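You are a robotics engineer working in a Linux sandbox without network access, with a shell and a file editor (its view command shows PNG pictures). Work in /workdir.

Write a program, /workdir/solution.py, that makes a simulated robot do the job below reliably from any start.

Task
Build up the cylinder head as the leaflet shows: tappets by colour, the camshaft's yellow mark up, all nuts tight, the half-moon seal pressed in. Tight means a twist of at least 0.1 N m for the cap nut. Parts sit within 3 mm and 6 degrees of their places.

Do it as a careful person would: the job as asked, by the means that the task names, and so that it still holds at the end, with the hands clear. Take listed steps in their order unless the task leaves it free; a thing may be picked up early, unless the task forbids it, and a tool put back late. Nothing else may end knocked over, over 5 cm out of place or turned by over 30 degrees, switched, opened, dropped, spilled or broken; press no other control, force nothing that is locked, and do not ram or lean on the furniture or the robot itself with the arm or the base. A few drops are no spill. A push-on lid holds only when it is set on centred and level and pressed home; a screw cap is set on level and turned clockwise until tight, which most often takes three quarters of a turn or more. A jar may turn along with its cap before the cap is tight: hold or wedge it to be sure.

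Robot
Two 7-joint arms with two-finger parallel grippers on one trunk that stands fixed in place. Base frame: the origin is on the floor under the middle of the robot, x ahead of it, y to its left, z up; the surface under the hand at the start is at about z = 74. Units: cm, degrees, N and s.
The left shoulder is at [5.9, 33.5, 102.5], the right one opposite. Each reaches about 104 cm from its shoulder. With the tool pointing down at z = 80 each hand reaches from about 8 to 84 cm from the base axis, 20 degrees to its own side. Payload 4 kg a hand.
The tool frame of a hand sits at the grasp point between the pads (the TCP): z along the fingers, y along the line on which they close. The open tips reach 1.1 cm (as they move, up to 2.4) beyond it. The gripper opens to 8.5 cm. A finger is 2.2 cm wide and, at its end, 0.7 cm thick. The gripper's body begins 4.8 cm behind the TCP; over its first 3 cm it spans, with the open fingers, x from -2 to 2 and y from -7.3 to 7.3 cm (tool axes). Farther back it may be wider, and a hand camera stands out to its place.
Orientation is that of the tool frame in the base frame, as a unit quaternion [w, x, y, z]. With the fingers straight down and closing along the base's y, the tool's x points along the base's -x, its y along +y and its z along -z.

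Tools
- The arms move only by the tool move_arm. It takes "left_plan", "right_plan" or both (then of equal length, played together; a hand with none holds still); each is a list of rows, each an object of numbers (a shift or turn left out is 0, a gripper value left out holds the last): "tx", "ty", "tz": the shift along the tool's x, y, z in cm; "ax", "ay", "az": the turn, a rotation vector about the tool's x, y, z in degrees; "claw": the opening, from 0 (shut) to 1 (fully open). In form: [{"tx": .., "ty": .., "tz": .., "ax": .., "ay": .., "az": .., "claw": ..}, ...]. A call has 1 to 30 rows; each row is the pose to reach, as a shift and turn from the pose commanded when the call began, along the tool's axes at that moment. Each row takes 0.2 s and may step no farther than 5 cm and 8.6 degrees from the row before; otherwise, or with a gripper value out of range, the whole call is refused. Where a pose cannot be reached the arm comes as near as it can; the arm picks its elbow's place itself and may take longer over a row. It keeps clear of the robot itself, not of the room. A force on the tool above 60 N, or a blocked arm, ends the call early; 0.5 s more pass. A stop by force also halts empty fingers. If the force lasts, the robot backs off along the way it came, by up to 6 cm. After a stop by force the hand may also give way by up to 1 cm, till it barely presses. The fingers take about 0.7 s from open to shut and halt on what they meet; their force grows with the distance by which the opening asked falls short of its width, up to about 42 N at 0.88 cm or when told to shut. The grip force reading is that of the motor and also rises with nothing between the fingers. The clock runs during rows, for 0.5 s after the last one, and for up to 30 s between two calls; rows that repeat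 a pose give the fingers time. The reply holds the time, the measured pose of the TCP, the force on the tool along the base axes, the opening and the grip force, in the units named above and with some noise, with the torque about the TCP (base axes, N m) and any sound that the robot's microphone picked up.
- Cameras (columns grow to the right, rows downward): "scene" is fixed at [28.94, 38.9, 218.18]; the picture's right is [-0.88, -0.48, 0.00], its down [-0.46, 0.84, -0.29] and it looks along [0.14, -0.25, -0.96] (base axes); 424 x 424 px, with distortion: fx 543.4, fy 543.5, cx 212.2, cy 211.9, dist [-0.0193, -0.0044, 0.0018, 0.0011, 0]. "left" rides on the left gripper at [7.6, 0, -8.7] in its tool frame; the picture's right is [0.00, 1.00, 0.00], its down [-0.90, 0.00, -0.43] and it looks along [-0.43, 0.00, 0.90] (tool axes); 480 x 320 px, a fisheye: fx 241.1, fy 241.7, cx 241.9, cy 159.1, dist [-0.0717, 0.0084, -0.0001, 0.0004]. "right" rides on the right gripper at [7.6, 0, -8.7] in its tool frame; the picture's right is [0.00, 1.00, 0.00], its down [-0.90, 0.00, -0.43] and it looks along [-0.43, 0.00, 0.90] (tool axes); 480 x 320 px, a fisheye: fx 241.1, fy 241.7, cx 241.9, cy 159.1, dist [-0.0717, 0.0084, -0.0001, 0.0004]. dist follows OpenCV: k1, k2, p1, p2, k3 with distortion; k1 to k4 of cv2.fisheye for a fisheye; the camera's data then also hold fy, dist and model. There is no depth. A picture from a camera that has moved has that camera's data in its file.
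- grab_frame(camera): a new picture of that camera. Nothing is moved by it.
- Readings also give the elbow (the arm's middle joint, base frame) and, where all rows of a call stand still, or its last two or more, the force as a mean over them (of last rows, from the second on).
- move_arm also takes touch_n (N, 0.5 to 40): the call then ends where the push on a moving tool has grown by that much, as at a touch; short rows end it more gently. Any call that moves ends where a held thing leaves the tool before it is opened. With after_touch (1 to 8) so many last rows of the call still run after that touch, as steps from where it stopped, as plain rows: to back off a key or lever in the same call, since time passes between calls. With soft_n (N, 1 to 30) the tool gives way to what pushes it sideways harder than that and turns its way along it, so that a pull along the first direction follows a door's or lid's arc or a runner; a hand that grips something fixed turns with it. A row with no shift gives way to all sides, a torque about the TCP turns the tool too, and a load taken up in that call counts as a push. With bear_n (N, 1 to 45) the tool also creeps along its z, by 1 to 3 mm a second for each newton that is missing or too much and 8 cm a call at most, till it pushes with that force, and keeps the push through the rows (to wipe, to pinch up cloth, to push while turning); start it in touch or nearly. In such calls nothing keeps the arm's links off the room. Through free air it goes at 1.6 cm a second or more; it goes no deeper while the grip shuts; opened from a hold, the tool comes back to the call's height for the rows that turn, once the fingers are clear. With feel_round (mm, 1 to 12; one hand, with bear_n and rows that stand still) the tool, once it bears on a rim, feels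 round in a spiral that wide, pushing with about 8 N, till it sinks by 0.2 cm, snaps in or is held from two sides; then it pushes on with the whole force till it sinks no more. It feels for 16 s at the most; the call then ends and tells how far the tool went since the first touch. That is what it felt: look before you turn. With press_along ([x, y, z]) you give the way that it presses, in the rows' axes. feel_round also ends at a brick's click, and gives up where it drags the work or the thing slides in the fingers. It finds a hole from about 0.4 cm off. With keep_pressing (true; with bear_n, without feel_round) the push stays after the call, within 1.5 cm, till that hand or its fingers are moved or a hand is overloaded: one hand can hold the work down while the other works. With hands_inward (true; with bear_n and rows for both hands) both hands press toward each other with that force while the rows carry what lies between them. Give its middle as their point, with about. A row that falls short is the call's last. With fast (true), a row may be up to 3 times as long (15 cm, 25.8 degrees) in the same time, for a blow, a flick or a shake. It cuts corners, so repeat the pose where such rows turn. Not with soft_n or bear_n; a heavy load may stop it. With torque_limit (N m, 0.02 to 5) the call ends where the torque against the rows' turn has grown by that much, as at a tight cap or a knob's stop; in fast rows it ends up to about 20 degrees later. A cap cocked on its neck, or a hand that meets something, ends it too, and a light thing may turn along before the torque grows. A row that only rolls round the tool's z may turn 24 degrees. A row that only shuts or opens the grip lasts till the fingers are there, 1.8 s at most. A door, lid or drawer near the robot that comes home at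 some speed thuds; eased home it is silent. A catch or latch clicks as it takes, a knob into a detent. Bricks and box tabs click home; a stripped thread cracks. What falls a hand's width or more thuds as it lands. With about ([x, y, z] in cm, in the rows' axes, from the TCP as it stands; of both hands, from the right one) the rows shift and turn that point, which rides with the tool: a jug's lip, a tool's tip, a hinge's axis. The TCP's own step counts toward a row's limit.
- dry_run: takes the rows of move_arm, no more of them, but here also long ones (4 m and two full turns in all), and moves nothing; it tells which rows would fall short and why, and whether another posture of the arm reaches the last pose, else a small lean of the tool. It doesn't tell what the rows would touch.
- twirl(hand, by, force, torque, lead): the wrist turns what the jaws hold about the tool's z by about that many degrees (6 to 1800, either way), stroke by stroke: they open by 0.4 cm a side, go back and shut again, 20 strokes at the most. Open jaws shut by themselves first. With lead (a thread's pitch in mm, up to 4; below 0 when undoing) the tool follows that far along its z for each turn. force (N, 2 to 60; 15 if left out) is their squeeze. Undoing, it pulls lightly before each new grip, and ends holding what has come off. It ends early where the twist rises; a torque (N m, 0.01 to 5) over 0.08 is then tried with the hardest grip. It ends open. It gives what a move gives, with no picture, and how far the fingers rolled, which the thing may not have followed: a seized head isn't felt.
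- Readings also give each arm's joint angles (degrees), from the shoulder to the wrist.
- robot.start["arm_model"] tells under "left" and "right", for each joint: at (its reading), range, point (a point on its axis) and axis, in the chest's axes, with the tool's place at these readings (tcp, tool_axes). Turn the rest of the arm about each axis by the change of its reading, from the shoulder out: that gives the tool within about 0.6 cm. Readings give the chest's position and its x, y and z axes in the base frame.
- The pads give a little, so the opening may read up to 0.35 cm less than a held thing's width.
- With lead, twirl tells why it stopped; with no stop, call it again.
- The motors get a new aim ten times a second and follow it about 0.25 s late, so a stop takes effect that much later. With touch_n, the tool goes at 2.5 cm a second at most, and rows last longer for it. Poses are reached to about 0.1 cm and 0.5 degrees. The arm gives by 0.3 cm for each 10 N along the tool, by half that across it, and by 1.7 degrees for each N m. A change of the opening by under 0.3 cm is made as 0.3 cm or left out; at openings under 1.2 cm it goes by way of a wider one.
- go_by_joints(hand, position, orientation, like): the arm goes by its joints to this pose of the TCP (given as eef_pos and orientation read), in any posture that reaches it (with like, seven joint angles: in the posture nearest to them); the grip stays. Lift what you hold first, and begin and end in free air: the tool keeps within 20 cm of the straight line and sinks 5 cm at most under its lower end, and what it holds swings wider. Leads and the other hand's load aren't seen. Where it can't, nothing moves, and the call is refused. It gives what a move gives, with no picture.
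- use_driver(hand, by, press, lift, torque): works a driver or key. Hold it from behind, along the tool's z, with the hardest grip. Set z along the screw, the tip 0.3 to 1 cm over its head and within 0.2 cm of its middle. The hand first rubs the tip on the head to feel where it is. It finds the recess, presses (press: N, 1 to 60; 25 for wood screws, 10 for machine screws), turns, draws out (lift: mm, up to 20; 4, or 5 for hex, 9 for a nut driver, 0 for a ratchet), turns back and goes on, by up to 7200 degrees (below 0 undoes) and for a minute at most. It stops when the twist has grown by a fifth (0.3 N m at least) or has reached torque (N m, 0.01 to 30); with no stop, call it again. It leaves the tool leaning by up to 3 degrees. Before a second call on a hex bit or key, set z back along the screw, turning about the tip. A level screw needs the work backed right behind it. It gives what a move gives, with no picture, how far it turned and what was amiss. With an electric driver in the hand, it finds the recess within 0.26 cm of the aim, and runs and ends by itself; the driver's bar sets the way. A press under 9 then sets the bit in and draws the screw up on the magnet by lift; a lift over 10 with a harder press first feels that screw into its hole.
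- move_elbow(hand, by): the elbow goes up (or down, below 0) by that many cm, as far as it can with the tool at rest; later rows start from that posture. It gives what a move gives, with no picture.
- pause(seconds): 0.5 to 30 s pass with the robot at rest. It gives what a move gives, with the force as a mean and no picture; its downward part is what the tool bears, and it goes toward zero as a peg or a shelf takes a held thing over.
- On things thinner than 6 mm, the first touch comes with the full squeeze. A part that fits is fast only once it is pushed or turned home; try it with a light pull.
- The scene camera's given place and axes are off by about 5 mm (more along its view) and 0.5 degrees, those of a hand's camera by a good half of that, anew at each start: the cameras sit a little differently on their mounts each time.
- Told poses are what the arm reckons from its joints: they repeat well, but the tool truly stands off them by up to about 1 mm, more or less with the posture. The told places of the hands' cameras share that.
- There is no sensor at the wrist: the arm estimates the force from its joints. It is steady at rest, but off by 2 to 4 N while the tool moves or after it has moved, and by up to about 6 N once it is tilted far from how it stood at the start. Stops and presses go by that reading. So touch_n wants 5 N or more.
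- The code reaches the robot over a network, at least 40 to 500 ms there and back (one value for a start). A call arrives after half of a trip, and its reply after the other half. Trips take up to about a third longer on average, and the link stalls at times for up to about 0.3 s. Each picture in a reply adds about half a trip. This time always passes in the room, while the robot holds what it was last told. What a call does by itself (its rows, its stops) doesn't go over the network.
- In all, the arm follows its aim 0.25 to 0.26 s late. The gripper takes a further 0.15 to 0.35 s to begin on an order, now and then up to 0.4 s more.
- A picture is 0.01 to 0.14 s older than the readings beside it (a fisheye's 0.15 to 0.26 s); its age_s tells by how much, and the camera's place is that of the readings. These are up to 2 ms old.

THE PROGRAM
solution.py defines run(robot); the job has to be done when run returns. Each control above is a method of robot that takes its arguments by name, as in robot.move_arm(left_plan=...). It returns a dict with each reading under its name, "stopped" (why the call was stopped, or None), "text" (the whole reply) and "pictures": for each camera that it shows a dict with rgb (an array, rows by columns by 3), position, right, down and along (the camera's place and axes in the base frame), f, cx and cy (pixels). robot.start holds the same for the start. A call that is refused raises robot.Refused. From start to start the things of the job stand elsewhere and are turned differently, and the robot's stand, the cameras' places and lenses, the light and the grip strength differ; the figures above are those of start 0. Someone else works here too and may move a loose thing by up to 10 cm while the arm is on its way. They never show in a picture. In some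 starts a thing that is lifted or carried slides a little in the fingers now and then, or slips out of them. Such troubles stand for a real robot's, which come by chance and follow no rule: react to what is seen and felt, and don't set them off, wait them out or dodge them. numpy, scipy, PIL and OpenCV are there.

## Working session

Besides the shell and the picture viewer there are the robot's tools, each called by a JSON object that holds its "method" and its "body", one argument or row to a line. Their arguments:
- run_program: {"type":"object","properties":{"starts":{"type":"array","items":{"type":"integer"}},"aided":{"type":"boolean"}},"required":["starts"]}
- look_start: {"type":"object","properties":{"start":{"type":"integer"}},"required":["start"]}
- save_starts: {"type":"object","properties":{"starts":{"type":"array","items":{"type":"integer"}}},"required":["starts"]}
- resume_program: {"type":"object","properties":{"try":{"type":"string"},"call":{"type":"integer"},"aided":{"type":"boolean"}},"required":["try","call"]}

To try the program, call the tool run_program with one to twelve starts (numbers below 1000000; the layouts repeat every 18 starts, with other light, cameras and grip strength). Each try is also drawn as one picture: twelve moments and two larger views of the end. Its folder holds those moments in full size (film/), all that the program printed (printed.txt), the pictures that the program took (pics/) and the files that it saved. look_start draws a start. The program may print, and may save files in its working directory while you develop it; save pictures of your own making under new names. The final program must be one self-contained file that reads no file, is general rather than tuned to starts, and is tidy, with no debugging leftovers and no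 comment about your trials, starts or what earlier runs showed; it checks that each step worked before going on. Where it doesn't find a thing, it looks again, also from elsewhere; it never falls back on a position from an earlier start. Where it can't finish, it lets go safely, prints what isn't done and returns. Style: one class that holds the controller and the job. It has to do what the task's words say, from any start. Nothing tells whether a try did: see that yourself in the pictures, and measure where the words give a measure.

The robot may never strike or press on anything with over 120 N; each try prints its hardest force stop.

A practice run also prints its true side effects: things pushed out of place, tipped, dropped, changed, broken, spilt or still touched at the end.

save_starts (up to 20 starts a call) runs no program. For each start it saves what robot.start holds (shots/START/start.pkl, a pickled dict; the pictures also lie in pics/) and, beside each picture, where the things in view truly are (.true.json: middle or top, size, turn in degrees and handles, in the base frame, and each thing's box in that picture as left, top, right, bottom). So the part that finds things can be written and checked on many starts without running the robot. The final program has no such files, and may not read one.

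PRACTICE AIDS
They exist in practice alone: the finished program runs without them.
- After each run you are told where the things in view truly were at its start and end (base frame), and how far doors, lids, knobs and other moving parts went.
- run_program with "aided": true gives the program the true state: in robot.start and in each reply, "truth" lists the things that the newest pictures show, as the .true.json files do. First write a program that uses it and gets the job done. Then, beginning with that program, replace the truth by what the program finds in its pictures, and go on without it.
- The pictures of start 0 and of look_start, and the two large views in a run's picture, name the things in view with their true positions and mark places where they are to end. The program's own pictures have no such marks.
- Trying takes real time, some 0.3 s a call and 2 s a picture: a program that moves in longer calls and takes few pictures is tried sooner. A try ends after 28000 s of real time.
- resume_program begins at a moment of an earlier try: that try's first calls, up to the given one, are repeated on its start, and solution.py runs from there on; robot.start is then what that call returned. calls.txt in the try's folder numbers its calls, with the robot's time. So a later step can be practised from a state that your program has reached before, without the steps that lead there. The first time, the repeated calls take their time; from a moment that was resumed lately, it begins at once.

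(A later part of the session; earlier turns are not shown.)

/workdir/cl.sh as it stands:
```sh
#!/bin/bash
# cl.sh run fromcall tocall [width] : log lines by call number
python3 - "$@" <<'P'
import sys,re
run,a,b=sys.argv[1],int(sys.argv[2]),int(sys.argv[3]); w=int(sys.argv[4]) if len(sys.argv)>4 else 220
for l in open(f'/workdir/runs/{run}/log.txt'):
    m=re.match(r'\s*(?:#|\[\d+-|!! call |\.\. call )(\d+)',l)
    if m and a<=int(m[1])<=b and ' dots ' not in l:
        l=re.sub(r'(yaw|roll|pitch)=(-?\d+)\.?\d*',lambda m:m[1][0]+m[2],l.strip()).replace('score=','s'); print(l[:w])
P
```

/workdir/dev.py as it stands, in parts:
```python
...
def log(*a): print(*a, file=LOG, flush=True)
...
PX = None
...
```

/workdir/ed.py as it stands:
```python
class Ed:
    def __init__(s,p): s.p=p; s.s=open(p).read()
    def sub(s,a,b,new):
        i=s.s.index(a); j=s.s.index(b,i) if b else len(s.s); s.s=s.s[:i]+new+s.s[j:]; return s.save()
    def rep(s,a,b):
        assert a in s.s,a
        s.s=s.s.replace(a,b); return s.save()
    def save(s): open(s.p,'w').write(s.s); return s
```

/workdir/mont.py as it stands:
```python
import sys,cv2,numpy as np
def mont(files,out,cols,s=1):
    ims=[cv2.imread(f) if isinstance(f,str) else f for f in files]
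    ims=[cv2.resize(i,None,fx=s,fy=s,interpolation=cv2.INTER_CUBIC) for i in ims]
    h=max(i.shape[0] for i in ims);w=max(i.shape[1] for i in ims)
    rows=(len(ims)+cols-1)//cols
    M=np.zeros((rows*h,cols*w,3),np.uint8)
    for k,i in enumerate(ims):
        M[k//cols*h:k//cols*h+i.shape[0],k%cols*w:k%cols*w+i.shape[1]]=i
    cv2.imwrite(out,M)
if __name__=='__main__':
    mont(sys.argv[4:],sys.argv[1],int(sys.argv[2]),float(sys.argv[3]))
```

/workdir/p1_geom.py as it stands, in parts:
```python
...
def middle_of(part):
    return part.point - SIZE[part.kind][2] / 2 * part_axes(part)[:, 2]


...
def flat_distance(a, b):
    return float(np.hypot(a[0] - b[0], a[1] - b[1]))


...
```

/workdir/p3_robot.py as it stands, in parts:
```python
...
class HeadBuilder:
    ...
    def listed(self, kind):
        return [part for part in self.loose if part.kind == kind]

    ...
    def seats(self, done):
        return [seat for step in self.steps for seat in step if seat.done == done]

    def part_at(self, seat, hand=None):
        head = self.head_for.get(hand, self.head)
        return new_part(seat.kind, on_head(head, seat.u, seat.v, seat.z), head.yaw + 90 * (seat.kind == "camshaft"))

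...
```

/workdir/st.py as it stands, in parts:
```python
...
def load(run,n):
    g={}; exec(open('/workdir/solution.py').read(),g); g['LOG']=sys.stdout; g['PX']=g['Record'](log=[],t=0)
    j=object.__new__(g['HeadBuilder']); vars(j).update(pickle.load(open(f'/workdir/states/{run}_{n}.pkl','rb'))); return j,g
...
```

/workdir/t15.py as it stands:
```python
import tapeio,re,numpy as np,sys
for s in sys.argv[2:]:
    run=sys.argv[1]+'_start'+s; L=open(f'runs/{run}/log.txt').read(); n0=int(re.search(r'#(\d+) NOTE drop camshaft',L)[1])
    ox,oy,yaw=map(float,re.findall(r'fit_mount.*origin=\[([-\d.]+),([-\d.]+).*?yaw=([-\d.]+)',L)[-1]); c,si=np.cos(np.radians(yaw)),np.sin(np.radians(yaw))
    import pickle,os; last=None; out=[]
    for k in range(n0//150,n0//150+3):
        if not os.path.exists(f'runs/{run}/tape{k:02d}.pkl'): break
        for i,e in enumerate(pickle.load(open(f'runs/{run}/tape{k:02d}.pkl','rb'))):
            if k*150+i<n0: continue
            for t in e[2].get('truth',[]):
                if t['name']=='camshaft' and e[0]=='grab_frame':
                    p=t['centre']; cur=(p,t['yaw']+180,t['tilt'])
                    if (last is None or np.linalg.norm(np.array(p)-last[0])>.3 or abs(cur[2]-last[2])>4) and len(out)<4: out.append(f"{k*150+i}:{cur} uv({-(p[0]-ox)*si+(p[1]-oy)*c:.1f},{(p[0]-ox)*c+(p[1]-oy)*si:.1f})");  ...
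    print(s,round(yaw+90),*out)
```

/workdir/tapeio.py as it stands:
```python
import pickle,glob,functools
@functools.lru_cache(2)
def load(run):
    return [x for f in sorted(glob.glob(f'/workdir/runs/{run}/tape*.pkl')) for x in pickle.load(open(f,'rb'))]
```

```bash
cd /workdir && cat > cs.sh <<'E'
#!/bin/bash
# cs.sh run lines : camshaft story after its drop
sed -n '/NOTE drop camshaft/,/fit \[bearing/p' /workdir/runs/$1/log.txt | grep -e MISHAP -e NOTE -e ' mark '  -e 'approach .*camshaft.*->' -e ' in \[' -e blocked -e '!!' | grep -v 'dropped$' | sed -e 's/   *#/#/' -e 's/camshaft //g; s/NOTE //; s/approach .camshaft. ->/A/' -e 's/ yaw=/ y/g; s/ roll=/ r/g; s/ pitch=/ p/g; s/ score=0/ s/g; s/ cost=.*//; s/ t[0-9]*\]/]/; s/\([0-9][0-9]\.[0-9]\)[0-9]/\1/g; s/MISHAP/M/' | cut -c1-120 | head -${2:-12}
E
for s in 2 14 12 5 17; do echo == $s; ./cs.sh 022_start$s 40; done
```

```text
== 2
#349 drop [4.33,0.09] 95.0
#388 shaft {[49.8,1.93,77.0] y70.0 p-2.86 s.29}
#398 close {[50.2,1.74,77.0] y69.8 p-2.63 s.36}
[388-399] A {left {[50.1,1.8,77.0] y69.8 r-12.0 p-2.63 s.29} grip(180,w2.2,c0.00) room=1.2
#418 in [0.02,-0.03,0.1] [-0.9,-1.0,-4.8]
#424 mark None 0.45
#428 mark {roll=-47.0 shift=-0.35 s.05} 0.35
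#434 turned -45 5 -43.5 3.5 4.77 [0.3,1.5,2.3] None
#439 mark None 0.41
#443 mark {roll=-41.0 shift=-0.32 s.04} 0.31
#448 turned -45 5 -40.5 0.5 4.71 [-2.1,2.3,2.2] None
#453 mark {roll=-85.5 shift=-0.12 s.12} 0.44
#459 turned -45 5 -45.0 5.0 4.77 [-1.2,0.7,1.5] None
#465 mark {roll=-29.0 shift=0.05 s.27} 0.42
#470 turned -45 5 -34.5 -5.5 4.77 [-3.1,-1.0,-1.9] None
#475 mark {roll=1.5 shift=0.03 s.31} 0.5
#480 turned 0 0 0.0 0.0 4.8 [-0.5,1.0,2.6] None
#485 mark {roll=1.0 shift=0.05 s.3} 0.43
#490 turned 0 0 0.0 0.0 4.8 [-0.5,-0.9,0.2] None
#495 mark {roll=1.5 shift=0.05 s.29} 0.47
#495 now true up
#498 mark {roll=1.0 shift=0.05 s.3} 0.44
== 14
#313 drop [4.34,0.03] 95.1
#351 shaft {[55.4,-6.49,84.5] y102.0 p0.86 s.32}
#362 close {[55.4,-6.49,84.2] y102.0 p-0.46 s.38}
[351-362] A {right {[55.6,-6.45,84.2] y102.0 r12.0 p-0.46 s.32} grip(0,w2.2,c0.00) room=0.42
#381 in [0.0,-0.01,0.15] [2.8,-1.6,-4.3]
#387 mark None 0.26
#391 mark None 0.23
#395 mark {roll=49.5 shift=-0.27 s.03} 0.3
#401 turned -40 20 14.7 -34.7 4.72 [4.6,-0.1,-2.8] None
#406 mark {roll=97.5 shift=-0.05 s.3} 0.4
#411 turned -40 20 20.0 -40.0 4.77 [-3.9,1.5,2.4] None
#416 mark {roll=4.5 shift=0.0 s.34} 0.45
#421 turned -40 20 -7.75 -12.2 4.72 [-0.7,0.7,0.2] None
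#426 mark {roll=0.5 shift=0.03 s.32} 0.44
#431 turned 0 0 0.0 0.0 4.81 [0.0,0.6,1.4] None
#436 mark {roll=1.0 shift=0.0 s.32} 0.48
#441 turned 0 0 0.0 0.0 4.81 [-0.5,-0.1,-1.4] None
#446 mark {roll=2.0 shift=-0.02 s.32} 0.45
#446 now true up
#449 mark {roll=1.5 shift=0.0 s.31} 0.44
== 12
#256 drop [4.5,-3.27] 95.0
#295 shaft {[36.3,4.38,76.5] y83.9 p2.59 s.26}
#304 close {[36.6,4.28,76.3] y83.8 p2.36 s.4}
[295-305] A {left {[36.3,4.3,76.3] y82.6 p2.36 s.26} grip(180,w2.2,c1.20) room=0.76
#324 in [-0.04,-0.0,0.63] [-1.1,1.4,-5.4]
#330 mark None 0.47
#333 mark None 0.38
#337 mark None 0.36
#342 turned -30 25 25.0 -30.0 4.72 [-3.5,4.2,9.2] None
#347 mark None 0.4
#351 mark None 0.34
#354 mark None 0.32
#359 turned -30 25 25.0 -30.0 4.72 [-0.3,2.2,-3.3] None
#364 mark None 0.46
#368 mark None 0.35
#372 mark None 0.34
#377 turned -30 25 25.0 -30.0 4.8 [-0.2,5.5,-2.2] None
#382 mark {roll=69.0 shift=-0.12 s.35} 0.45
#387 turned -30 25 25.0 -30.0 4.77 [-4.0,3.1,1.7] None
#392 mark {roll=3.0 shift=0.0 s.3} 0.49
#397 turned 0 0 0.0 0.0 4.77 [-0.7,2.7,-1.0] None
#402 mark {roll=1.0 shift=0.0 s.29} 0.46
#407 turned 0 0 0.0 0.0 4.8 [-0.9,4.8,-2.0] None
#412 mark {roll=0.0 shift=0.0 s.29} 0.5
#412 now true up
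#415 mark {roll=0.5 shift=0.0 s.29} 0.49
== 5
#419 drop [4.3,-0.03] 95.0
#458 shaft {[56.0,0.57,84.5] y75.9 p0.61 s.33}
#468 close {[55.9,0.63,84.1] y75.9 p-0.48 s.4}
[458-469] A {right {[56.1,0.58,84.1] y76.1 r12.0 p-0.48 s.33} grip(0,w2.2,c0.00) room=0.32
#488 in [0.01,0.03,0.04] [-0.5,1.8,-3.7]
#494 mark None 0.15
#497 mark None 0.17
#501 mark {roll=56.5 shift=-0.2 s.03} 0.24
#507 turned -40 10 10.0 -40.0 4.73 [-1.8,0.0,-0.5] None
#512 mark {roll=101.5 shift=0.03 s.27} 0.44
#517 turned -40 10 10.0 -40.0 4.73 [-7.0,0.8,1.6] None
#522 mark {roll=17.0 shift=0.05 s.31} 0.47
#527 turned -40 10 -6.5 -23.5 4.79 [-4.8,1.0,0.4] None
#532 mark {roll=0.5 shift=0.05 s.3} 0.47
#537 turned 0 0 0.0 0.0 4.79 [1.7,-1.9,-2.2] None
#542 mark {roll=-0.5 shift=0.05 s.29} 0.43
#547 turned 0 0 0.0 0.0 4.79 [1.5,-1.0,-1.6] None
#552 mark {roll=0.0 shift=0.1 s.31} 0.44
#552 now true up
#555 mark {roll=-0.5 shift=0.13 s.29} 0.47
== 17
#611 drop [4.28,-0.06] 95.0
#650 shaft {[51.5,6.05,76.4] y82.5 p2.58 s.19}
#659 close {[52.4,6.03,75.9] y81.7 p1.32 s.38}
[650-660] A {left {[53.0,5.94,75.9] y81.7 p1.32 s.19} grip(180,w2.2,c1.20) room=0.05
#679 in [0.01,-0.01,0.15] [-1.9,-0.4,-5.6]
#685 mark None 0.46
#688 mark {roll=49.5 shift=-0.27 s.05} 0.33
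#693 turned -45 5 4.75 -44.7 4.75 [-3.2,-1.6,-0.7] None
#698 mark {roll=86.5 shift=-0.05 s.21} 0.41
#703 turned -45 5 5.0 -45.0 4.72 [-5.0,-1.9,1.0] None
#708 mark {roll=33.0 shift=-0.02 s.35} 0.42
#713 turned -45 5 -3.5 -36.5 4.72 [-4.8,-0.8,-1.6] None
#718 mark {roll=1.5 shift=-0.02 s.32} 0.43
#723 turned 0 0 0.0 0.0 4.79 [-1.3,-1.6,-1.1] None
#728 mark {roll=1.0 shift=0.03 s.31} 0.44
#733 turned 0 0 0.0 0.0 4.79 [-1.0,-0.1,-2.1] None
#738 mark {roll=1.0 shift=0.03 s.32} 0.44
#738 now true up
#741 mark {roll=1.5 shift=0.03 s.32} 0.42
```

```bash
cd /workdir && for s in 7 10 11; do echo == $s; ./cs.sh 022_start$s 22; done; grep -c MISHAP runs/022_start*/log.txt; grep -h ' mark {' runs/01[789]*/log.txt | sed 's/.*roll=//; s/}//; s/shift=//; s/score=//' | awk '$1<10 && $1>-10 {print $3}' | sort -n | head -3
```

```text
== 7
== 10
#326 drop [4.34,0.03] 95.1
#365 shaft {[60.5,-9.67,82.9] y-103.7 p-6.51 s.21}
#365 M no grip was found for the camshaft
#404 shaft {[60.6,-9.63,83.0] y-103.7 p-6.51 s.21}
#404 M no grip was found for the camshaft
#444 shaft {[60.1,-9.65,83.0] y-104.0 p-5.63 s.21}
#444 M no grip was found for the camshaft
#484 shaft {[60.4,-9.68,83.5] y-102.3 p-3.91 s.21}
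#493 close {[60.7,-9.65,82.7] y-102.8 p-7.0 s.22}
#493 M the is no longer where it was seen
#532 shaft {[60.3,-9.74,83.5] y-102.9 p-3.92 s.23}
#541 close {[60.5,-9.83,84.0] y-101.3 p-1.4 s.21}
#541 M the is no longer where it was seen
#582 shaft {[60.5,-9.81,83.2] y-103.7 p-5.63 s.2}
#591 close {[60.6,-9.88,84.0] y-102.5 p-2.71 s.22}
#591 M the is no longer where it was seen
#630 shaft {[63.7,6.99,82.1] y81.8 p-10.0 s.19}
#630 M no grip was found for the camshaft
#669 shaft {[60.4,-9.71,83.6] y-102.3 p-3.91 s.23}
#678 close {[60.6,-9.87,84.0] y-103.2 p-2.19 s.23}
[669-679] A {left {[60.8,-9.92,84.0] y-101.5 r12.0 p-2.19 s.23} grip(0,w2.2,c0.00) room=0.22
   !! call 689 move_arm stopped in row 8 (left hand): the held thing left the tool; the commanded pose is now the measur
== 11
#327 drop [2.82,-3.02] 95.1
#366 shaft {[55.7,-16.0,86.0] y80.4 p1.22 s.34}
#366 M no grip was found for the camshaft
#405 shaft {[55.7,-16.0,86.1] y80.4 p1.14 s.37}
#405 M no grip was found for the camshaft
#445 shaft {[55.3,-15.9,85.8] y82.0 s.32}
#456 close {[55.7,-15.9,85.9] y80.2 p0.63 s.41}
#456 M no grip was found for the camshaft
#494 shaft {[55.6,-16.0,86.4] y81.2 p3.5 s.35}
#494 M no grip was found for the camshaft
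#535 shaft {[55.8,-15.9,86.1] y80.4 p1.75 s.35}
#535 M no grip was found for the camshaft
#575 shaft {[55.7,-16.0,85.7] y80.8 p1.02 s.34}
#575 M no grip was found for the camshaft
#615 shaft {[55.6,-15.9,86.5] y81.3 p2.86 s.35}
#615 M no grip was found for the camshaft
#656 shaft {[55.8,-15.9,86.3] y79.9 p1.87 s.35}
#656 M no grip was found for the camshaft
#696 shaft {[55.7,-15.9,86.3] y80.4 p2.0 s.38}
#696 M no grip was found for the camshaft
#736 shaft {[55.8,-15.9,86.1] y80.4 p1.75 s.36}
#736 M no grip was found for the camshaft
runs/022_start10/log.txt:12
runs/022_start11/log.txt:12
runs/022_start12/log.txt:1
runs/022_start14/log.txt:1
runs/022_start17/log.txt:4
runs/022_start2/log.txt:1
runs/022_start5/log.txt:3
runs/022_start7/log.txt:16
0.26
0.26
0.27
```

```bash
cd /workdir && python3 t15.py 022 10 11; ./cs.sh 022_start10 40 | tail -18; cat brief.sh; ./brief.sh 022_start7 170 50 2>/dev/null | head -60
```

```text
10 79 330:([63.9, 5.1, 84.2], 79.0, 116) uv(2.2,0.0) 694:([64.5, 8.2, 85.0], 79.0, 58) uv(5.4,-0.0)
11 82 330:([55.6, -18.1, 85.8], 80.0, 38) uv(-0.9,-4.7)
#541 close {[60.5,-9.83,84.0] y-101.3 p-1.4 s.21}
#541 M the is no longer where it was seen
#582 shaft {[60.5,-9.81,83.2] y-103.7 p-5.63 s.2}
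#591 close {[60.6,-9.88,84.0] y-102.5 p-2.71 s.22}
#591 M the is no longer where it was seen
#630 shaft {[63.7,6.99,82.1] y81.8 p-10.0 s.19}
#630 M no grip was found for the camshaft
#669 shaft {[60.4,-9.71,83.6] y-102.3 p-3.91 s.23}
#678 close {[60.6,-9.87,84.0] y-103.2 p-2.19 s.23}
[669-679] A {left {[60.8,-9.92,84.0] y-101.5 r12.0 p-2.19 s.23} grip(0,w2.2,c0.00) room=0.22
   !! call 689 move_arm stopped in row 8 (left hand): the held thing left the tool; the commanded pose is now the measur
#690 M the has slipped out of the fingers
#729 shaft {[64.7,10.3,85.2] y78.8 p-0.86 s.32}
#729 M no grip was found for the camshaft
#768 shaft {[64.8,10.3,85.0] y78.0 p-1.72 s.32}
#768 M no grip was found for the camshaft
#808 shaft {[64.8,10.3,85.0] y78.0 p-1.72 s.33}
#808 M no grip was found for the camshaft
#!/bin/bash
# brief.sh NNN : the notable lines of a batch
for d in /workdir/runs/$1_start*; do echo "== $(basename $d) $(tail -1 $d/log.txt) relays $(grep -c choose_spot $d/log.txt)"
grep -e MISHAP -e HOLD -e blocked -e '!! call' -e Error -e Trouble -e ' mark ' -e 'seal touch' -e NOTE $d/log.txt | grep -v -e 'torque asked' -e 'NOTE shaft' -e 'NOTE close' | sed -e 's/   */ /' | cut -c1-${2:-170} | head -${3:-14}; done
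== 022_start7_start*  relays 
```

```bash
cd /workdir && cat mp.py; grep -n grab_frame runs/022_start10/calls.txt | sed -n '58,75p' | cut -c1-60; grep grab_frame runs/022_start11/calls.txt | awk '$1>440 && $1<460' | cut -c1-60
```

```text
# mp.py cols scale crop run:n run:n ...
import sys,pickle,cv2,numpy as np,functools
from mont import mont
from tapeio import load
ims=[]; crop={'all':(0,320,0,480),'mid':(110,290,140,344),'wide':(40,300,90,394),'tight':(160,270,180,304),'up':(60,260,130,354)}[sys.argv[3]]
for a in sys.argv[4:]:
    if ':' in a: r,a=a.split(':'); r=r.replace('s','_start')
    T=load(r); n=min(int(a),len(T)-1)
    while T[n][0]!='grab_frame': n-=1
    im=np.ascontiguousarray(T[n][2]['pictures'][T[n][1]['camera']]['rgb'][crop[0]:crop[1],crop[2]:crop[3],::-1]); s=float(sys.argv[2])
    im=cv2.resize(im,None,fx=s,fy=s,interpolation=cv2.INTER_CUBIC); cv2.putText(im,r[-2:]+':'+str(n),(3,14),0,.5,(0,255,0)); ims.append(im)
mont(ims,'v/m.png',int(sys.argv[1]),1)
245:245 373.9 s grab_frame
249:249 382.0 s grab_frame
253:253 387.7 s grab_frame
260:260 402.1 s grab_frame
263:263 407.8 s grab_frame
266:266 411.6 s grab_frame
271:271 416.9 s grab_frame
281:281 436.6 s grab_frame
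284:284 439.7 s grab_frame
289:289 445.1 s grab_frame
293:293 454.1 s grab_frame
297:297 459.7 s grab_frame
303:303 467.9 s grab_frame
306:306 472.7 s grab_frame
309:309 476.3 s grab_frame
313:313 481.0 s grab_frame
317:317 487.7 s grab_frame
322:322 493.8 s grab_frame
441 726.4 s grab_frame
444 729.4 s grab_frame
449 768.6 s grab_frame
452 772.5 s grab_frame
455 776.0 s grab_frame
459 780.5 s grab_frame
```

```bash
cd /workdir && python3 mp.py 3 1 all 022s10:487 490 493 022s11:449 452 455 && grep -e MISHAP -e NOTE -e '!!' -e 'approach' runs/022_start7/log.txt | sed -e 's/   */ /' | cut -c1-170 | head -50
```

```text
 #76 NOTE shaft {camshaft [31.39,12.75,77.85] yaw=92.28 pitch=0.86 score=0.22}
[76-79 t111] approach [red tappet in bore 1] -> {left {red [55.37,54.25,76.6] yaw=-168.36} grip(-165,w2.7,c0.00) room=1.2 cost=-0.09 score=1.29 manner=direct}
[102-104 t146] approach [blue tappet in bore 2] -> {left {blue [43.17,35.97,77.4] yaw=68.91} grip(-59,w3.0,c0.00) room=1.2 cost=-0.09 score=1.29 manner=direct}
[127-129 t179] approach [red tappet in bore 3] -> {left {red [32.1,50.56,76.6] yaw=-174.77} grip(-149,w2.7,c0.00) room=1.2 cost=-0.1 score=1.3 manner=direct}
 #133 MISHAP the red is not under the fingers
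[176-176 t263] approach [red tappet in bore 3] -> {left {red [35.18,58.04,76.6] yaw=-2.76 score=0.57} grip(45,w2.7,c0.00) room=1.2 cost=-0.1 score=1.3 manner=direct}
 !! call 190 move_arm stopped in row 13 (left hand): the held thing left the tool; the commanded pose is now the measured one | heard None
 #191 MISHAP the red has slipped out of the fingers
[212-215 t325] approach [red tappet in bore 3] -> {left {red [42.96,41.72,77.4] yaw=-173.66} grip(180,w2.7,c0.00) room=1.2 cost=-0.09 score=1.29 manner=direct}
 #239 MISHAP the red tappet in bore 3 did not go into its place
[245-247 t371] approach [red tappet in bore 3] -> {left {red [60.9,7.0,76.6] yaw=-141.34} grip(119,w2.7,c0.00) room=1.2 cost=-0.09 score=1.29 manner=direct}
 !! call 256 move_arm stopped in row 8 (left hand): the held thing left the tool; the commanded pose is now the measured one | heard None
 #257 MISHAP the red has slipped out of the fingers
[277-278 t422] approach [red tappet in bore 3] -> {left {red [60.91,6.96,76.6] yaw=2.82 score=0.57} grip(-30,w2.7,c0.00) room=1.2 cost=-0.1 score=1.3 manner=direct}
 #302 MISHAP the red tappet in bore 3 did not go into its place
[308-310 t466] approach [red tappet in bore 3] -> {left {red [61.0,6.91,76.6] yaw=127.72} grip(-149,w2.7,c0.00) room=1.2 cost=-0.09 score=1.29 manner=direct}
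 #334 MISHAP the red tappet in bore 3 did not go into its place
[340-342 t511] approach [red tappet in bore 3] -> {left {red [61.06,6.93,76.6] yaw=154.93} grip(180,w2.7,c0.00) room=1.2 cost=-0.1 score=1.3 manner=direct}
 #366 MISHAP the red tappet in bore 3 did not go into its place
[372-374 t556] approach [red tappet in bore 3] -> {left {red [61.01,6.97,76.6] yaw=149.79} grip(180,w2.7,c0.00) room=1.2 cost=-0.09 score=1.29 manner=direct}
 #398 MISHAP the red tappet in bore 3 did not go into its place
[404-406 t600] approach [red tappet in bore 3] -> {left {red [60.9,6.92,76.6] yaw=161.4} grip(180,w2.7,c0.00) room=1.2 cost=-0.09 score=1.29 manner=direct}
 #430 MISHAP the red tappet in bore 3 did not go into its place
 #432 MISHAP the red has slipped out of the fingers
[452-452 t673] approach [red tappet in bore 3] -> {left {red [61.04,6.98,76.6] yaw=17.95 score=0.57} grip(-45,w2.7,c0.00) room=1.2 cost=-0.1 score=1.3 manner=direct}
 #476 MISHAP the red tappet in bore 3 did not go into its place
[482-484 t717] approach [red tappet in bore 3] -> {left {red [60.93,7.02,76.6] yaw=144.2} grip(-165,w2.7,c0.00) room=1.2 cost=-0.09 score=1.29 manner=direct}
 #508 MISHAP the red tappet in bore 3 did not go into its place
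[514-516 t765] approach [blue tappet in bore 4] -> {left {blue [49.31,41.79,77.4] yaw=156.75} grip(-105,w3.0,c0.00) room=1.2 cost=-0.03 score=1.23 manner=direct}
[539-541 t800] approach [red tappet in bore 5] -> {left {red [61.15,6.91,76.6] yaw=143.95} grip(-165,w2.7,c0.00) room=1.2 cost=-0.09 score=1.29 manner=direct}
[564-567 t834] approach [blue tappet in bore 6] -> {left {blue [49.58,36.27,77.4] yaw=-168.6} grip(165,w3.0,c0.00) room=1.2 cost=-0.09 score=1.29 manner=direct}
 #601 NOTE close {camshaft [31.69,12.69,77.59] yaw=92.45 pitch=0.69 score=0.4}
[590-601 t880] approach [camshaft] -> {left {camshaft [31.48,12.67,77.4] yaw=92.82 roll=0.5 score=0.22} grip(180,w2.2,c0.00) room=1.2 cost=-0.02 score=1.22 manner=direct}
 !! call 611 move_arm stopped in row 6 (left hand): the held thing left the tool; the commanded pose is now the measured one | heard thud
 #612 MISHAP the camshaft has slipped out of the fingers
 #651 NOTE shaft {camshaft [35.33,12.47,76.39] yaw=93.11 pitch=2.83 score=0.22}
 #660 NOTE close {camshaft [35.33,12.42,76.08] yaw=92.76 pitch=2.03 score=0.36}
[651-660 t966] approach [camshaft] -> {left {camshaft [35.5,12.43,76.08] yaw=93.49 pitch=2.03 score=0.22} grip(180,w2.2,c1.20) room=1.04 cost=1.17 score=-0.13 manner=dire
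 !! call 686 move_arm stopped in row 2 (left hand): it sank and bears again, or is held from two sides; the commanded pose is now the measured one | heard None
 #705 NOTE turned -20 30 -1.25 11.25 0.0 [-4.1,8.6,7.9] None
 #722 NOTE turned -20 30 3.5 6.5 0.0 [-1.6,0.3,3.8] None
 #740 NOTE turned -20 30 -0.5 10.5 0.0 [-0.6,-0.6,2.1] None
 #757 NOTE turned -20 30 0.75 9.25 0.0 [-1.0,-1.1,1.1] None
 #774 NOTE turned -20 30 0.5 9.5 0.0 [-1.7,-0.1,3.0] None
 #790 NOTE turned -20 30 1.0 9.0 0.0 [-1.6,-1.4,1.9] None
 #807 NOTE turned -20 30 1.5 8.5 0.0 [0.2,-1.6,1.8] None
 #823 NOTE turned -20 30 3.75 6.25 0.0 [-0.4,-1.2,2.3] None
 #825 MISHAP the camshaft does not lie as it should
 #864 NOTE shaft {camshaft [46.66,11.96,81.46] yaw=96.37 pitch=-8.74 score=0.19}
[864-863 t1255] approach [camshaft] RAISED Mishap('no grip was found for the camshaft')
```

View /workdir/v/m.png

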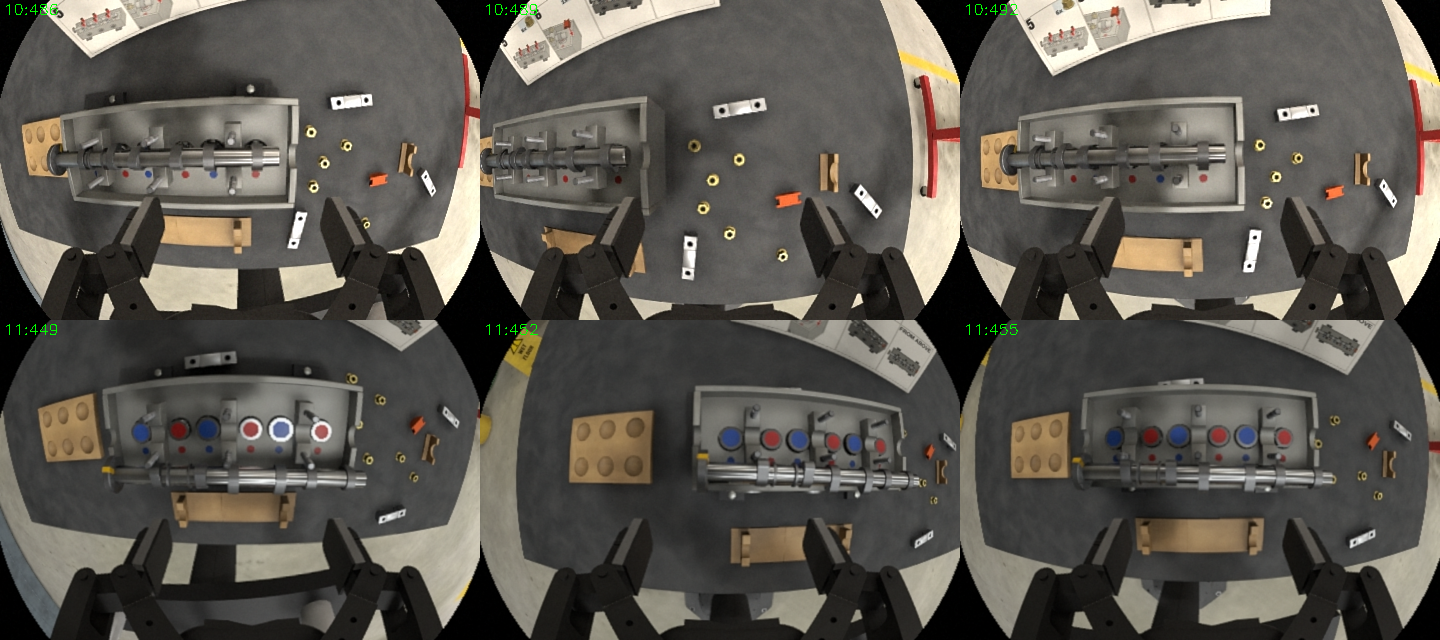

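```bash
cd /workdir && ./cl.sh 022_start7 186 240 260 | head -30; python3 mp.py 4 1.6 up 022s7:195 198 201 204 208 211 226 229; python3 - <<'E'
import pickle
T=pickle.load(open('/workdir/runs/022_start7/tape01.pkl','rb'))
print({(tuple(t['centre']),t['tilt']) for e in T[42:62] for t in e[2].get('truth',[]) if t['name']=='exhaust tappet'})
E
grep fit_mount runs/022_start7/log.txt | tail -1
```

```text
#189 HOLD [0.17,-0.03,0.0] 0.0
!! call 190 move_arm stopped in row 13 (left hand): the held thing left the tool; the commanded pose is now the measured one | heard None
[135-190 t285] fit [red tappet in bore 3] RAISED Mishap('the red has slipped out of the fingers')
#191 MISHAP the red has slipped out of the fingers
#212 made out [47.98,6.53,85.05] 6 [{red [48.93,6.57,83.87] y94 r59 s0.2},{red [47.42,15.29,81.8] y-6 r180 s0.2},{red [55.99,1.64,75.35] y4 r90 s0.16}]
[212-215 t325] approach [red tappet in bore 3] -> {left {red [42.96,41.72,77.4] y-173} grip(180,w2.7,c0.00) room=1.2 cost=-0.09 s1.29 manner=direct}
[216-223 t334] pick [{left {red [42.98,41.71,77.4] y-173} grip(180,w2.7,c0.00) room=1.2 cost=-0.09 s1.29 manner=direct}] -> None
#228 hold [0.02,-0.0,0.0] 0.0
#230 blocked [0.01,-0.01,4.21] [-1.8,-0.8,2.5]
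#232 blocked [0.02,-0.08,4.22] [-0.6,-0.7,1.9]
#234 blocked [0.06,-0.01,4.21] [-0.5,-0.4,2.6]
#236 blocked [0.05,-0.08,4.2] [-1.4,-0.1,2.7]
#238 blocked [0.03,0.05,4.22] [-1.8,-0.1,2.1]
[193-238 t355] fit [red tappet in bore 3] RAISED Mishap('the red tappet in bore 3 did not go into its place')
#239 MISHAP the red tappet in bore 3 did not go into its place
[239-238 t355] choose_spot [{left {red [42.98,41.71,77.4] y-173} grip(180,w2.7,c0.00) offset=[-0.06,0.03,1.71] opening=2.68},[left,right],[]] -> {red [61.0,7.0,76.6] y-205}
{((42.9, 41.7, 76.1), 0), ((48.2, 6.6, 82.5), 33), ((48.3, -2.2, 81.4), 0)}
[76-75 t91] fit_mount [] -> [[-0.25,0.17,0.09,0.19,-0.02,-0.05],{origin=[47.73,9.14,0.0] yaw=2.85},0.16]
```

View /workdir/v/m.png

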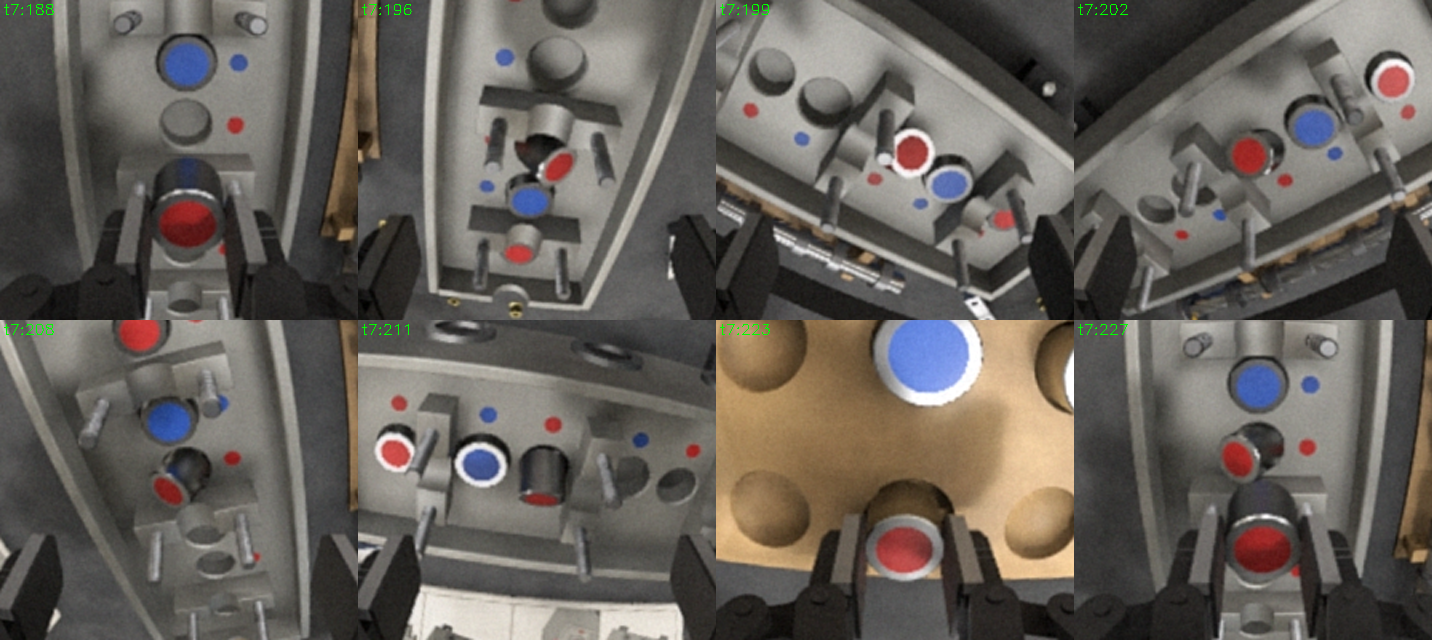

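```bash
cd /workdir; cat cases.py ev.py cv.py; ls cases | wc -l; ls cases | head -50 | tr '\n' ' '; du -sh cases runs; df -h /workdir | tail -1; grep -c 'made out' runs/021*/log.txt runs/022*/log.txt runs/019*/log.txt | tr '\n' ' '
```

```text
# cases.py run : replays a run with its own solution.py and stores every make_out call in cases/
import sys,os,pickle,copy
run=sys.argv[1]; os.makedirs('/tmp/rp'+run,exist_ok=True); os.makedirs('/workdir/cases',exist_ok=True)
src=open(f'/workdir/runs/{run}/solution.py').read(); os.chdir('/tmp/rp'+run); RUN=run
exec(src)
T=load_tape(RUN); old=HeadBuilder.make_out; seen=set()
def mo(s,views,kind,place,radius):
    key=(kind,round(place[0]/3),round(place[1]/3),radius,len(s.seats(True)))
    if key not in seen:
        seen.add(key)
        tr={tuple(t['centre']):t for e in PX.log[-20:] for t in e[2].get('truth',[])}
        V=[changed(v,rgb=v.rgb.clip(0,255).astype(np.uint8)) for v in views]
        st={k:copy.deepcopy(v) for k,v in vars(s).items() if k in('shoulder','head','head_for','holders','leaflet','loose')}
        st['steps']=[[changed(x,trouble=None) for x in step] for step in s.steps]
        pickle.dump((V,kind,place,radius,st,list(tr.values())),open(f'/workdir/cases/{RUN}_{len(PX.log):05d}_{kind}.pkl','wb'))
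    return old(s,views,kind,place,radius)
HeadBuilder.make_out=mo
class R: Refused=RuntimeError
dev_run(R(),T,10**9,main=globals().get('main'))
import sys,glob,pickle,time
exec(''.join(open(f).read() for f in ('p1_geom.py','p2_vision.py','p2b_parts.py','p2c_shaft.py','p2d_bench.py','p2e_search.py','p3_robot.py','p4_work.py')))
N={'red':'exhaust tappet','blue':'inlet tappet','cap':'bearing cap','nut':'cap nut','seal':'half-moon seal'}
FITS=[]; SHOW=99
def note(*a):
    if a[0]=='made out': FITS[:]=a[3]
def case(f):
    V,kind,place,radius,st,tr=pickle.load(open(f,'rb'))
    j=HeadBuilder.__new__(HeadBuilder); vars(j).update(st)
    tr=[t for t in tr if t['name']==N[kind] and not any(flat_distance(t['centre'],middle_of(p))<1 for p in j.listed(kind)+[j.part_at(s) for s in j.seats(True) if s.kind==kind])]
    return j,[changed(v,rgb=v.rgb.astype(np.float32)) for v in V],kind,place,radius,tr
def one(f):
    j,V,kind,place,radius,tr=case(f); t=time.time(); j.make_out(V,kind,place,radius); t=time.time()-t
    true=alt=false=-1; err=None; fp=None
    for p in FITS:
        m=middle_of(p); near=[x for x in tr if np.linalg.norm(m-x['centre'])<2.5]
        tilt=np.degrees(np.arccos(part_axes(p)[2,2].clip(-1,1)))
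        if not near:
            if p.score>false: false=p.score; fp=(np.round([*head_coordinates(j.head,m),m[2]],1).tolist(),int(tilt))
        elif abs(near[0]['tilt']-tilt)<25 and np.linalg.norm(m-near[0]['centre'])<.6 and true<0: true=p.score; err=np.linalg.norm(m-near[0]['centre'])
        else: alt=max(alt,p.score)
    want=[x for x in tr if flat_distance(x['centre'],place)<radius]
    return f[9:-4],kind,true,alt,false,fp,[(x['tilt'],round(flat_distance(x['centre'],place))) for x in want],err,t
if __name__=='__main__':
    import multiprocessing as mp
    cv2.setNumThreads(1)
    for kind in sys.argv[1:]:
        F=sorted(glob.glob(f'cases/*{kind}*.pkl'))
        with mp.Pool(2) as P: R=P.map(one,F,1)
        print('==',kind,len(F),'t%.1f'%np.mean([r[-1] for r in R]),'maxerr %.2f'%max([r[7] or 0 for r in R]))
        for lo,hi in((0,30),(30,150),(150,181)):
            print(' tilt',lo,' '.join('%.2f%s'%(r[2],'' if r[2]-r[3]>.02 else '(alt%.2f %s d%d)'%(r[3],r[0][6:14],r[6][0][1])) for r in sorted(R,key=lambda r:r[2]) if r[6] and lo<=r[6][0][0]<hi).replace('0.','.'))
        print(' false',' '.join('%.2f %s %s'%(r[4],r[0][6:14],r[5]) for r in sorted(R,key=lambda r:-r[4])[:4]))
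# cv.py case:x,y,z ... montage of a case's views
from ev import *
from mont import mont
ims=[]
for a in sys.argv[1:]:
    c,p=a.split(':'); f=glob.glob(f'cases/*{c}*')[0]; j,V,kind,place,radius,tr=case(f)
    p=np.array(tr[0]['centre']) if not p else on_head(j.head,*map(float,p.split(',')))
    def crop(v,p,w=40,s=2):
        x,y=np.rint(project(v,p)).astype(int).clip(-50,[530,370]); im=np.pad(v.rgb[...,::-1].astype(np.uint8),((99,99),(99,99),(0,0)))[y+99-w:y+99+w,x+99-w:x+99+w]
        return cv2.resize(im,None,fx=s,fy=s,interpolation=cv2.INTER_CUBIC)
    ims+=([crop(v,p) for v in V]+[np.zeros((160,160,3),np.uint8)]*6)[:6]
mont(ims,'v/m.png',6,1)
192
016_start10_00110_red.pkl 016_start10_00149_red.pkl 016_start10_00188_red.pkl 016_start10_00247_blue.pkl 016_start10_00283_blue.pkl 016_start10_00319_blue.pkl 016_start10_00375_red.pkl 016_start10_00396_red.pkl 016_start10_00454_blue.pkl 016_start10_00509_blue.pkl 016_start10_00529_blue.pkl 016_start10_00602_red.pkl 016_start10_00622_red.pkl 016_start10_00656_red.pkl 016_start10_00692_red.pkl 016_start10_00743_red.pkl 016_start10_00831_cap.pkl 016_start10_00851_cap.pkl 016_start10_00871_cap.pkl 016_start10_00892_cap.pkl 016_start10_00912_cap.pkl 016_start10_00932_cap.pkl 016_start10_00953_cap.pkl 016_start10_00974_cap.pkl 016_start10_01014_nut.pkl 016_start10_01034_nut.pkl 016_start10_01111_nut.pkl 016_start10_01130_nut.pkl 016_start10_01151_nut.pkl 016_start10_01172_nut.pkl 016_start10_01192_nut.pkl 016_start10_01233_nut.pkl 016_start10_01253_nut.pkl 016_start10_01293_nut.pkl 016_start10_01313_nut.pkl 016_start10_01333_nut.pkl 016_start10_01353_nut.pkl 016_start10_01372_nut.pkl 016_start10_01392_nut.pkl 016_start10_01414_nut.pkl 016_start10_01434_nut.pkl 016_start10_01454_nut.pkl 016_start10_01474_nut.pkl 016_start10_01494_nut.pkl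 016_start10_01514_nut.pkl 016_start10_01536_nut.pkl 016_start10_01557_nut.pkl 016_start10_01579_nut.pkl 016_start10_01599_nut.pkl 016_start10_01621_nut.pkl 509M	cases
8.9G	runs
/dev/vda        252G   13G   69G  15% /
runs/021_start1/log.txt:35 runs/021_start10/log.txt:14 runs/021_start13/log.txt:29 runs/021_start14/log.txt:26 runs/021_start17/log.txt:30 runs/021_start2/log.txt:53 runs/021_start29/log.txt:31 runs/021_start7/log.txt:46 runs/021_start8/log.txt:20 runs/021_start9/log.txt:70 runs/022_start10/log.txt:0 runs/022_start11/log.txt:0 runs/022_start12/log.txt:0 runs/022_start14/log.txt:0 runs/022_start17/log.txt:9 runs/022_start2/log.txt:0 runs/022_start5/log.txt:4 runs/022_start7/log.txt:5 runs/019_start31/log.txt:8 runs/019_start32/log.txt:15 runs/019_start33/log.txt:3 runs/019_start34/log.txt:2 runs/019_start35/log.txt:2 runs/019_start38/log.txt:2 runs/019_start39/log.txt:0 runs/019_start41/log.txt:3 runs/019_start47/log.txt:4 runs/019_start48/log.txt:14 
```

```bash
cd /workdir && python3 - <<'E'
from ed import Ed
c=Ed('cases.py')
c.rep("key=(kind,round(place[0]/3),round(place[1]/3),radius,len(s.seats(True)))","""N={'red':'exhaust tappet','blue':'inlet tappet','cap':'bearing cap','nut':'cap nut','seal':'half-moon seal'}[kind]
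    known=[middle_of(p) for p in s.listed(kind)+[s.part_at(x) for x in s.seats(True) if x.kind==kind]]
    key=(kind,radius,tuple(sorted({tuple(np.round(t['centre']))+(t['tilt']//10,) for e in PX.log[-20:] for t in e[2].get('truth',[]) if t['name']==N and flat_distance(t['centre'],place)<radius and all(np.linalg.norm(k-t['centre'])>.8 for k in known)})))""")
c.rep("'leaflet','loose')","'leaflet','loose','stuck')")
c.rep("class R: Refused","Proxy.dump=lambda s:0\nclass R: Refused")
E
ls -la runs/021_start9/*.pkl | awk '{s+=$5} END {print s/1e6}'; free -m | head -2
(for r in 022_start7 022_start17 022_start5 021_start1 021_start2 021_start7 021_start8 021_start9 021_start10 021_start13 021_start14 021_start17 021_start29; do echo $r; done | OMP_NUM_THREADS=1 xargs -P 2 -n 1 timeout 3000 python3 cases.py > /tmp/cases.log 2>&1; echo done >> /tmp/cases.log) &
sleep 5; echo started
```

```text
321.274
               total        used        free      shared  buff/cache   available
Mem:            3987         399        2764          13        1088        3587
started
```

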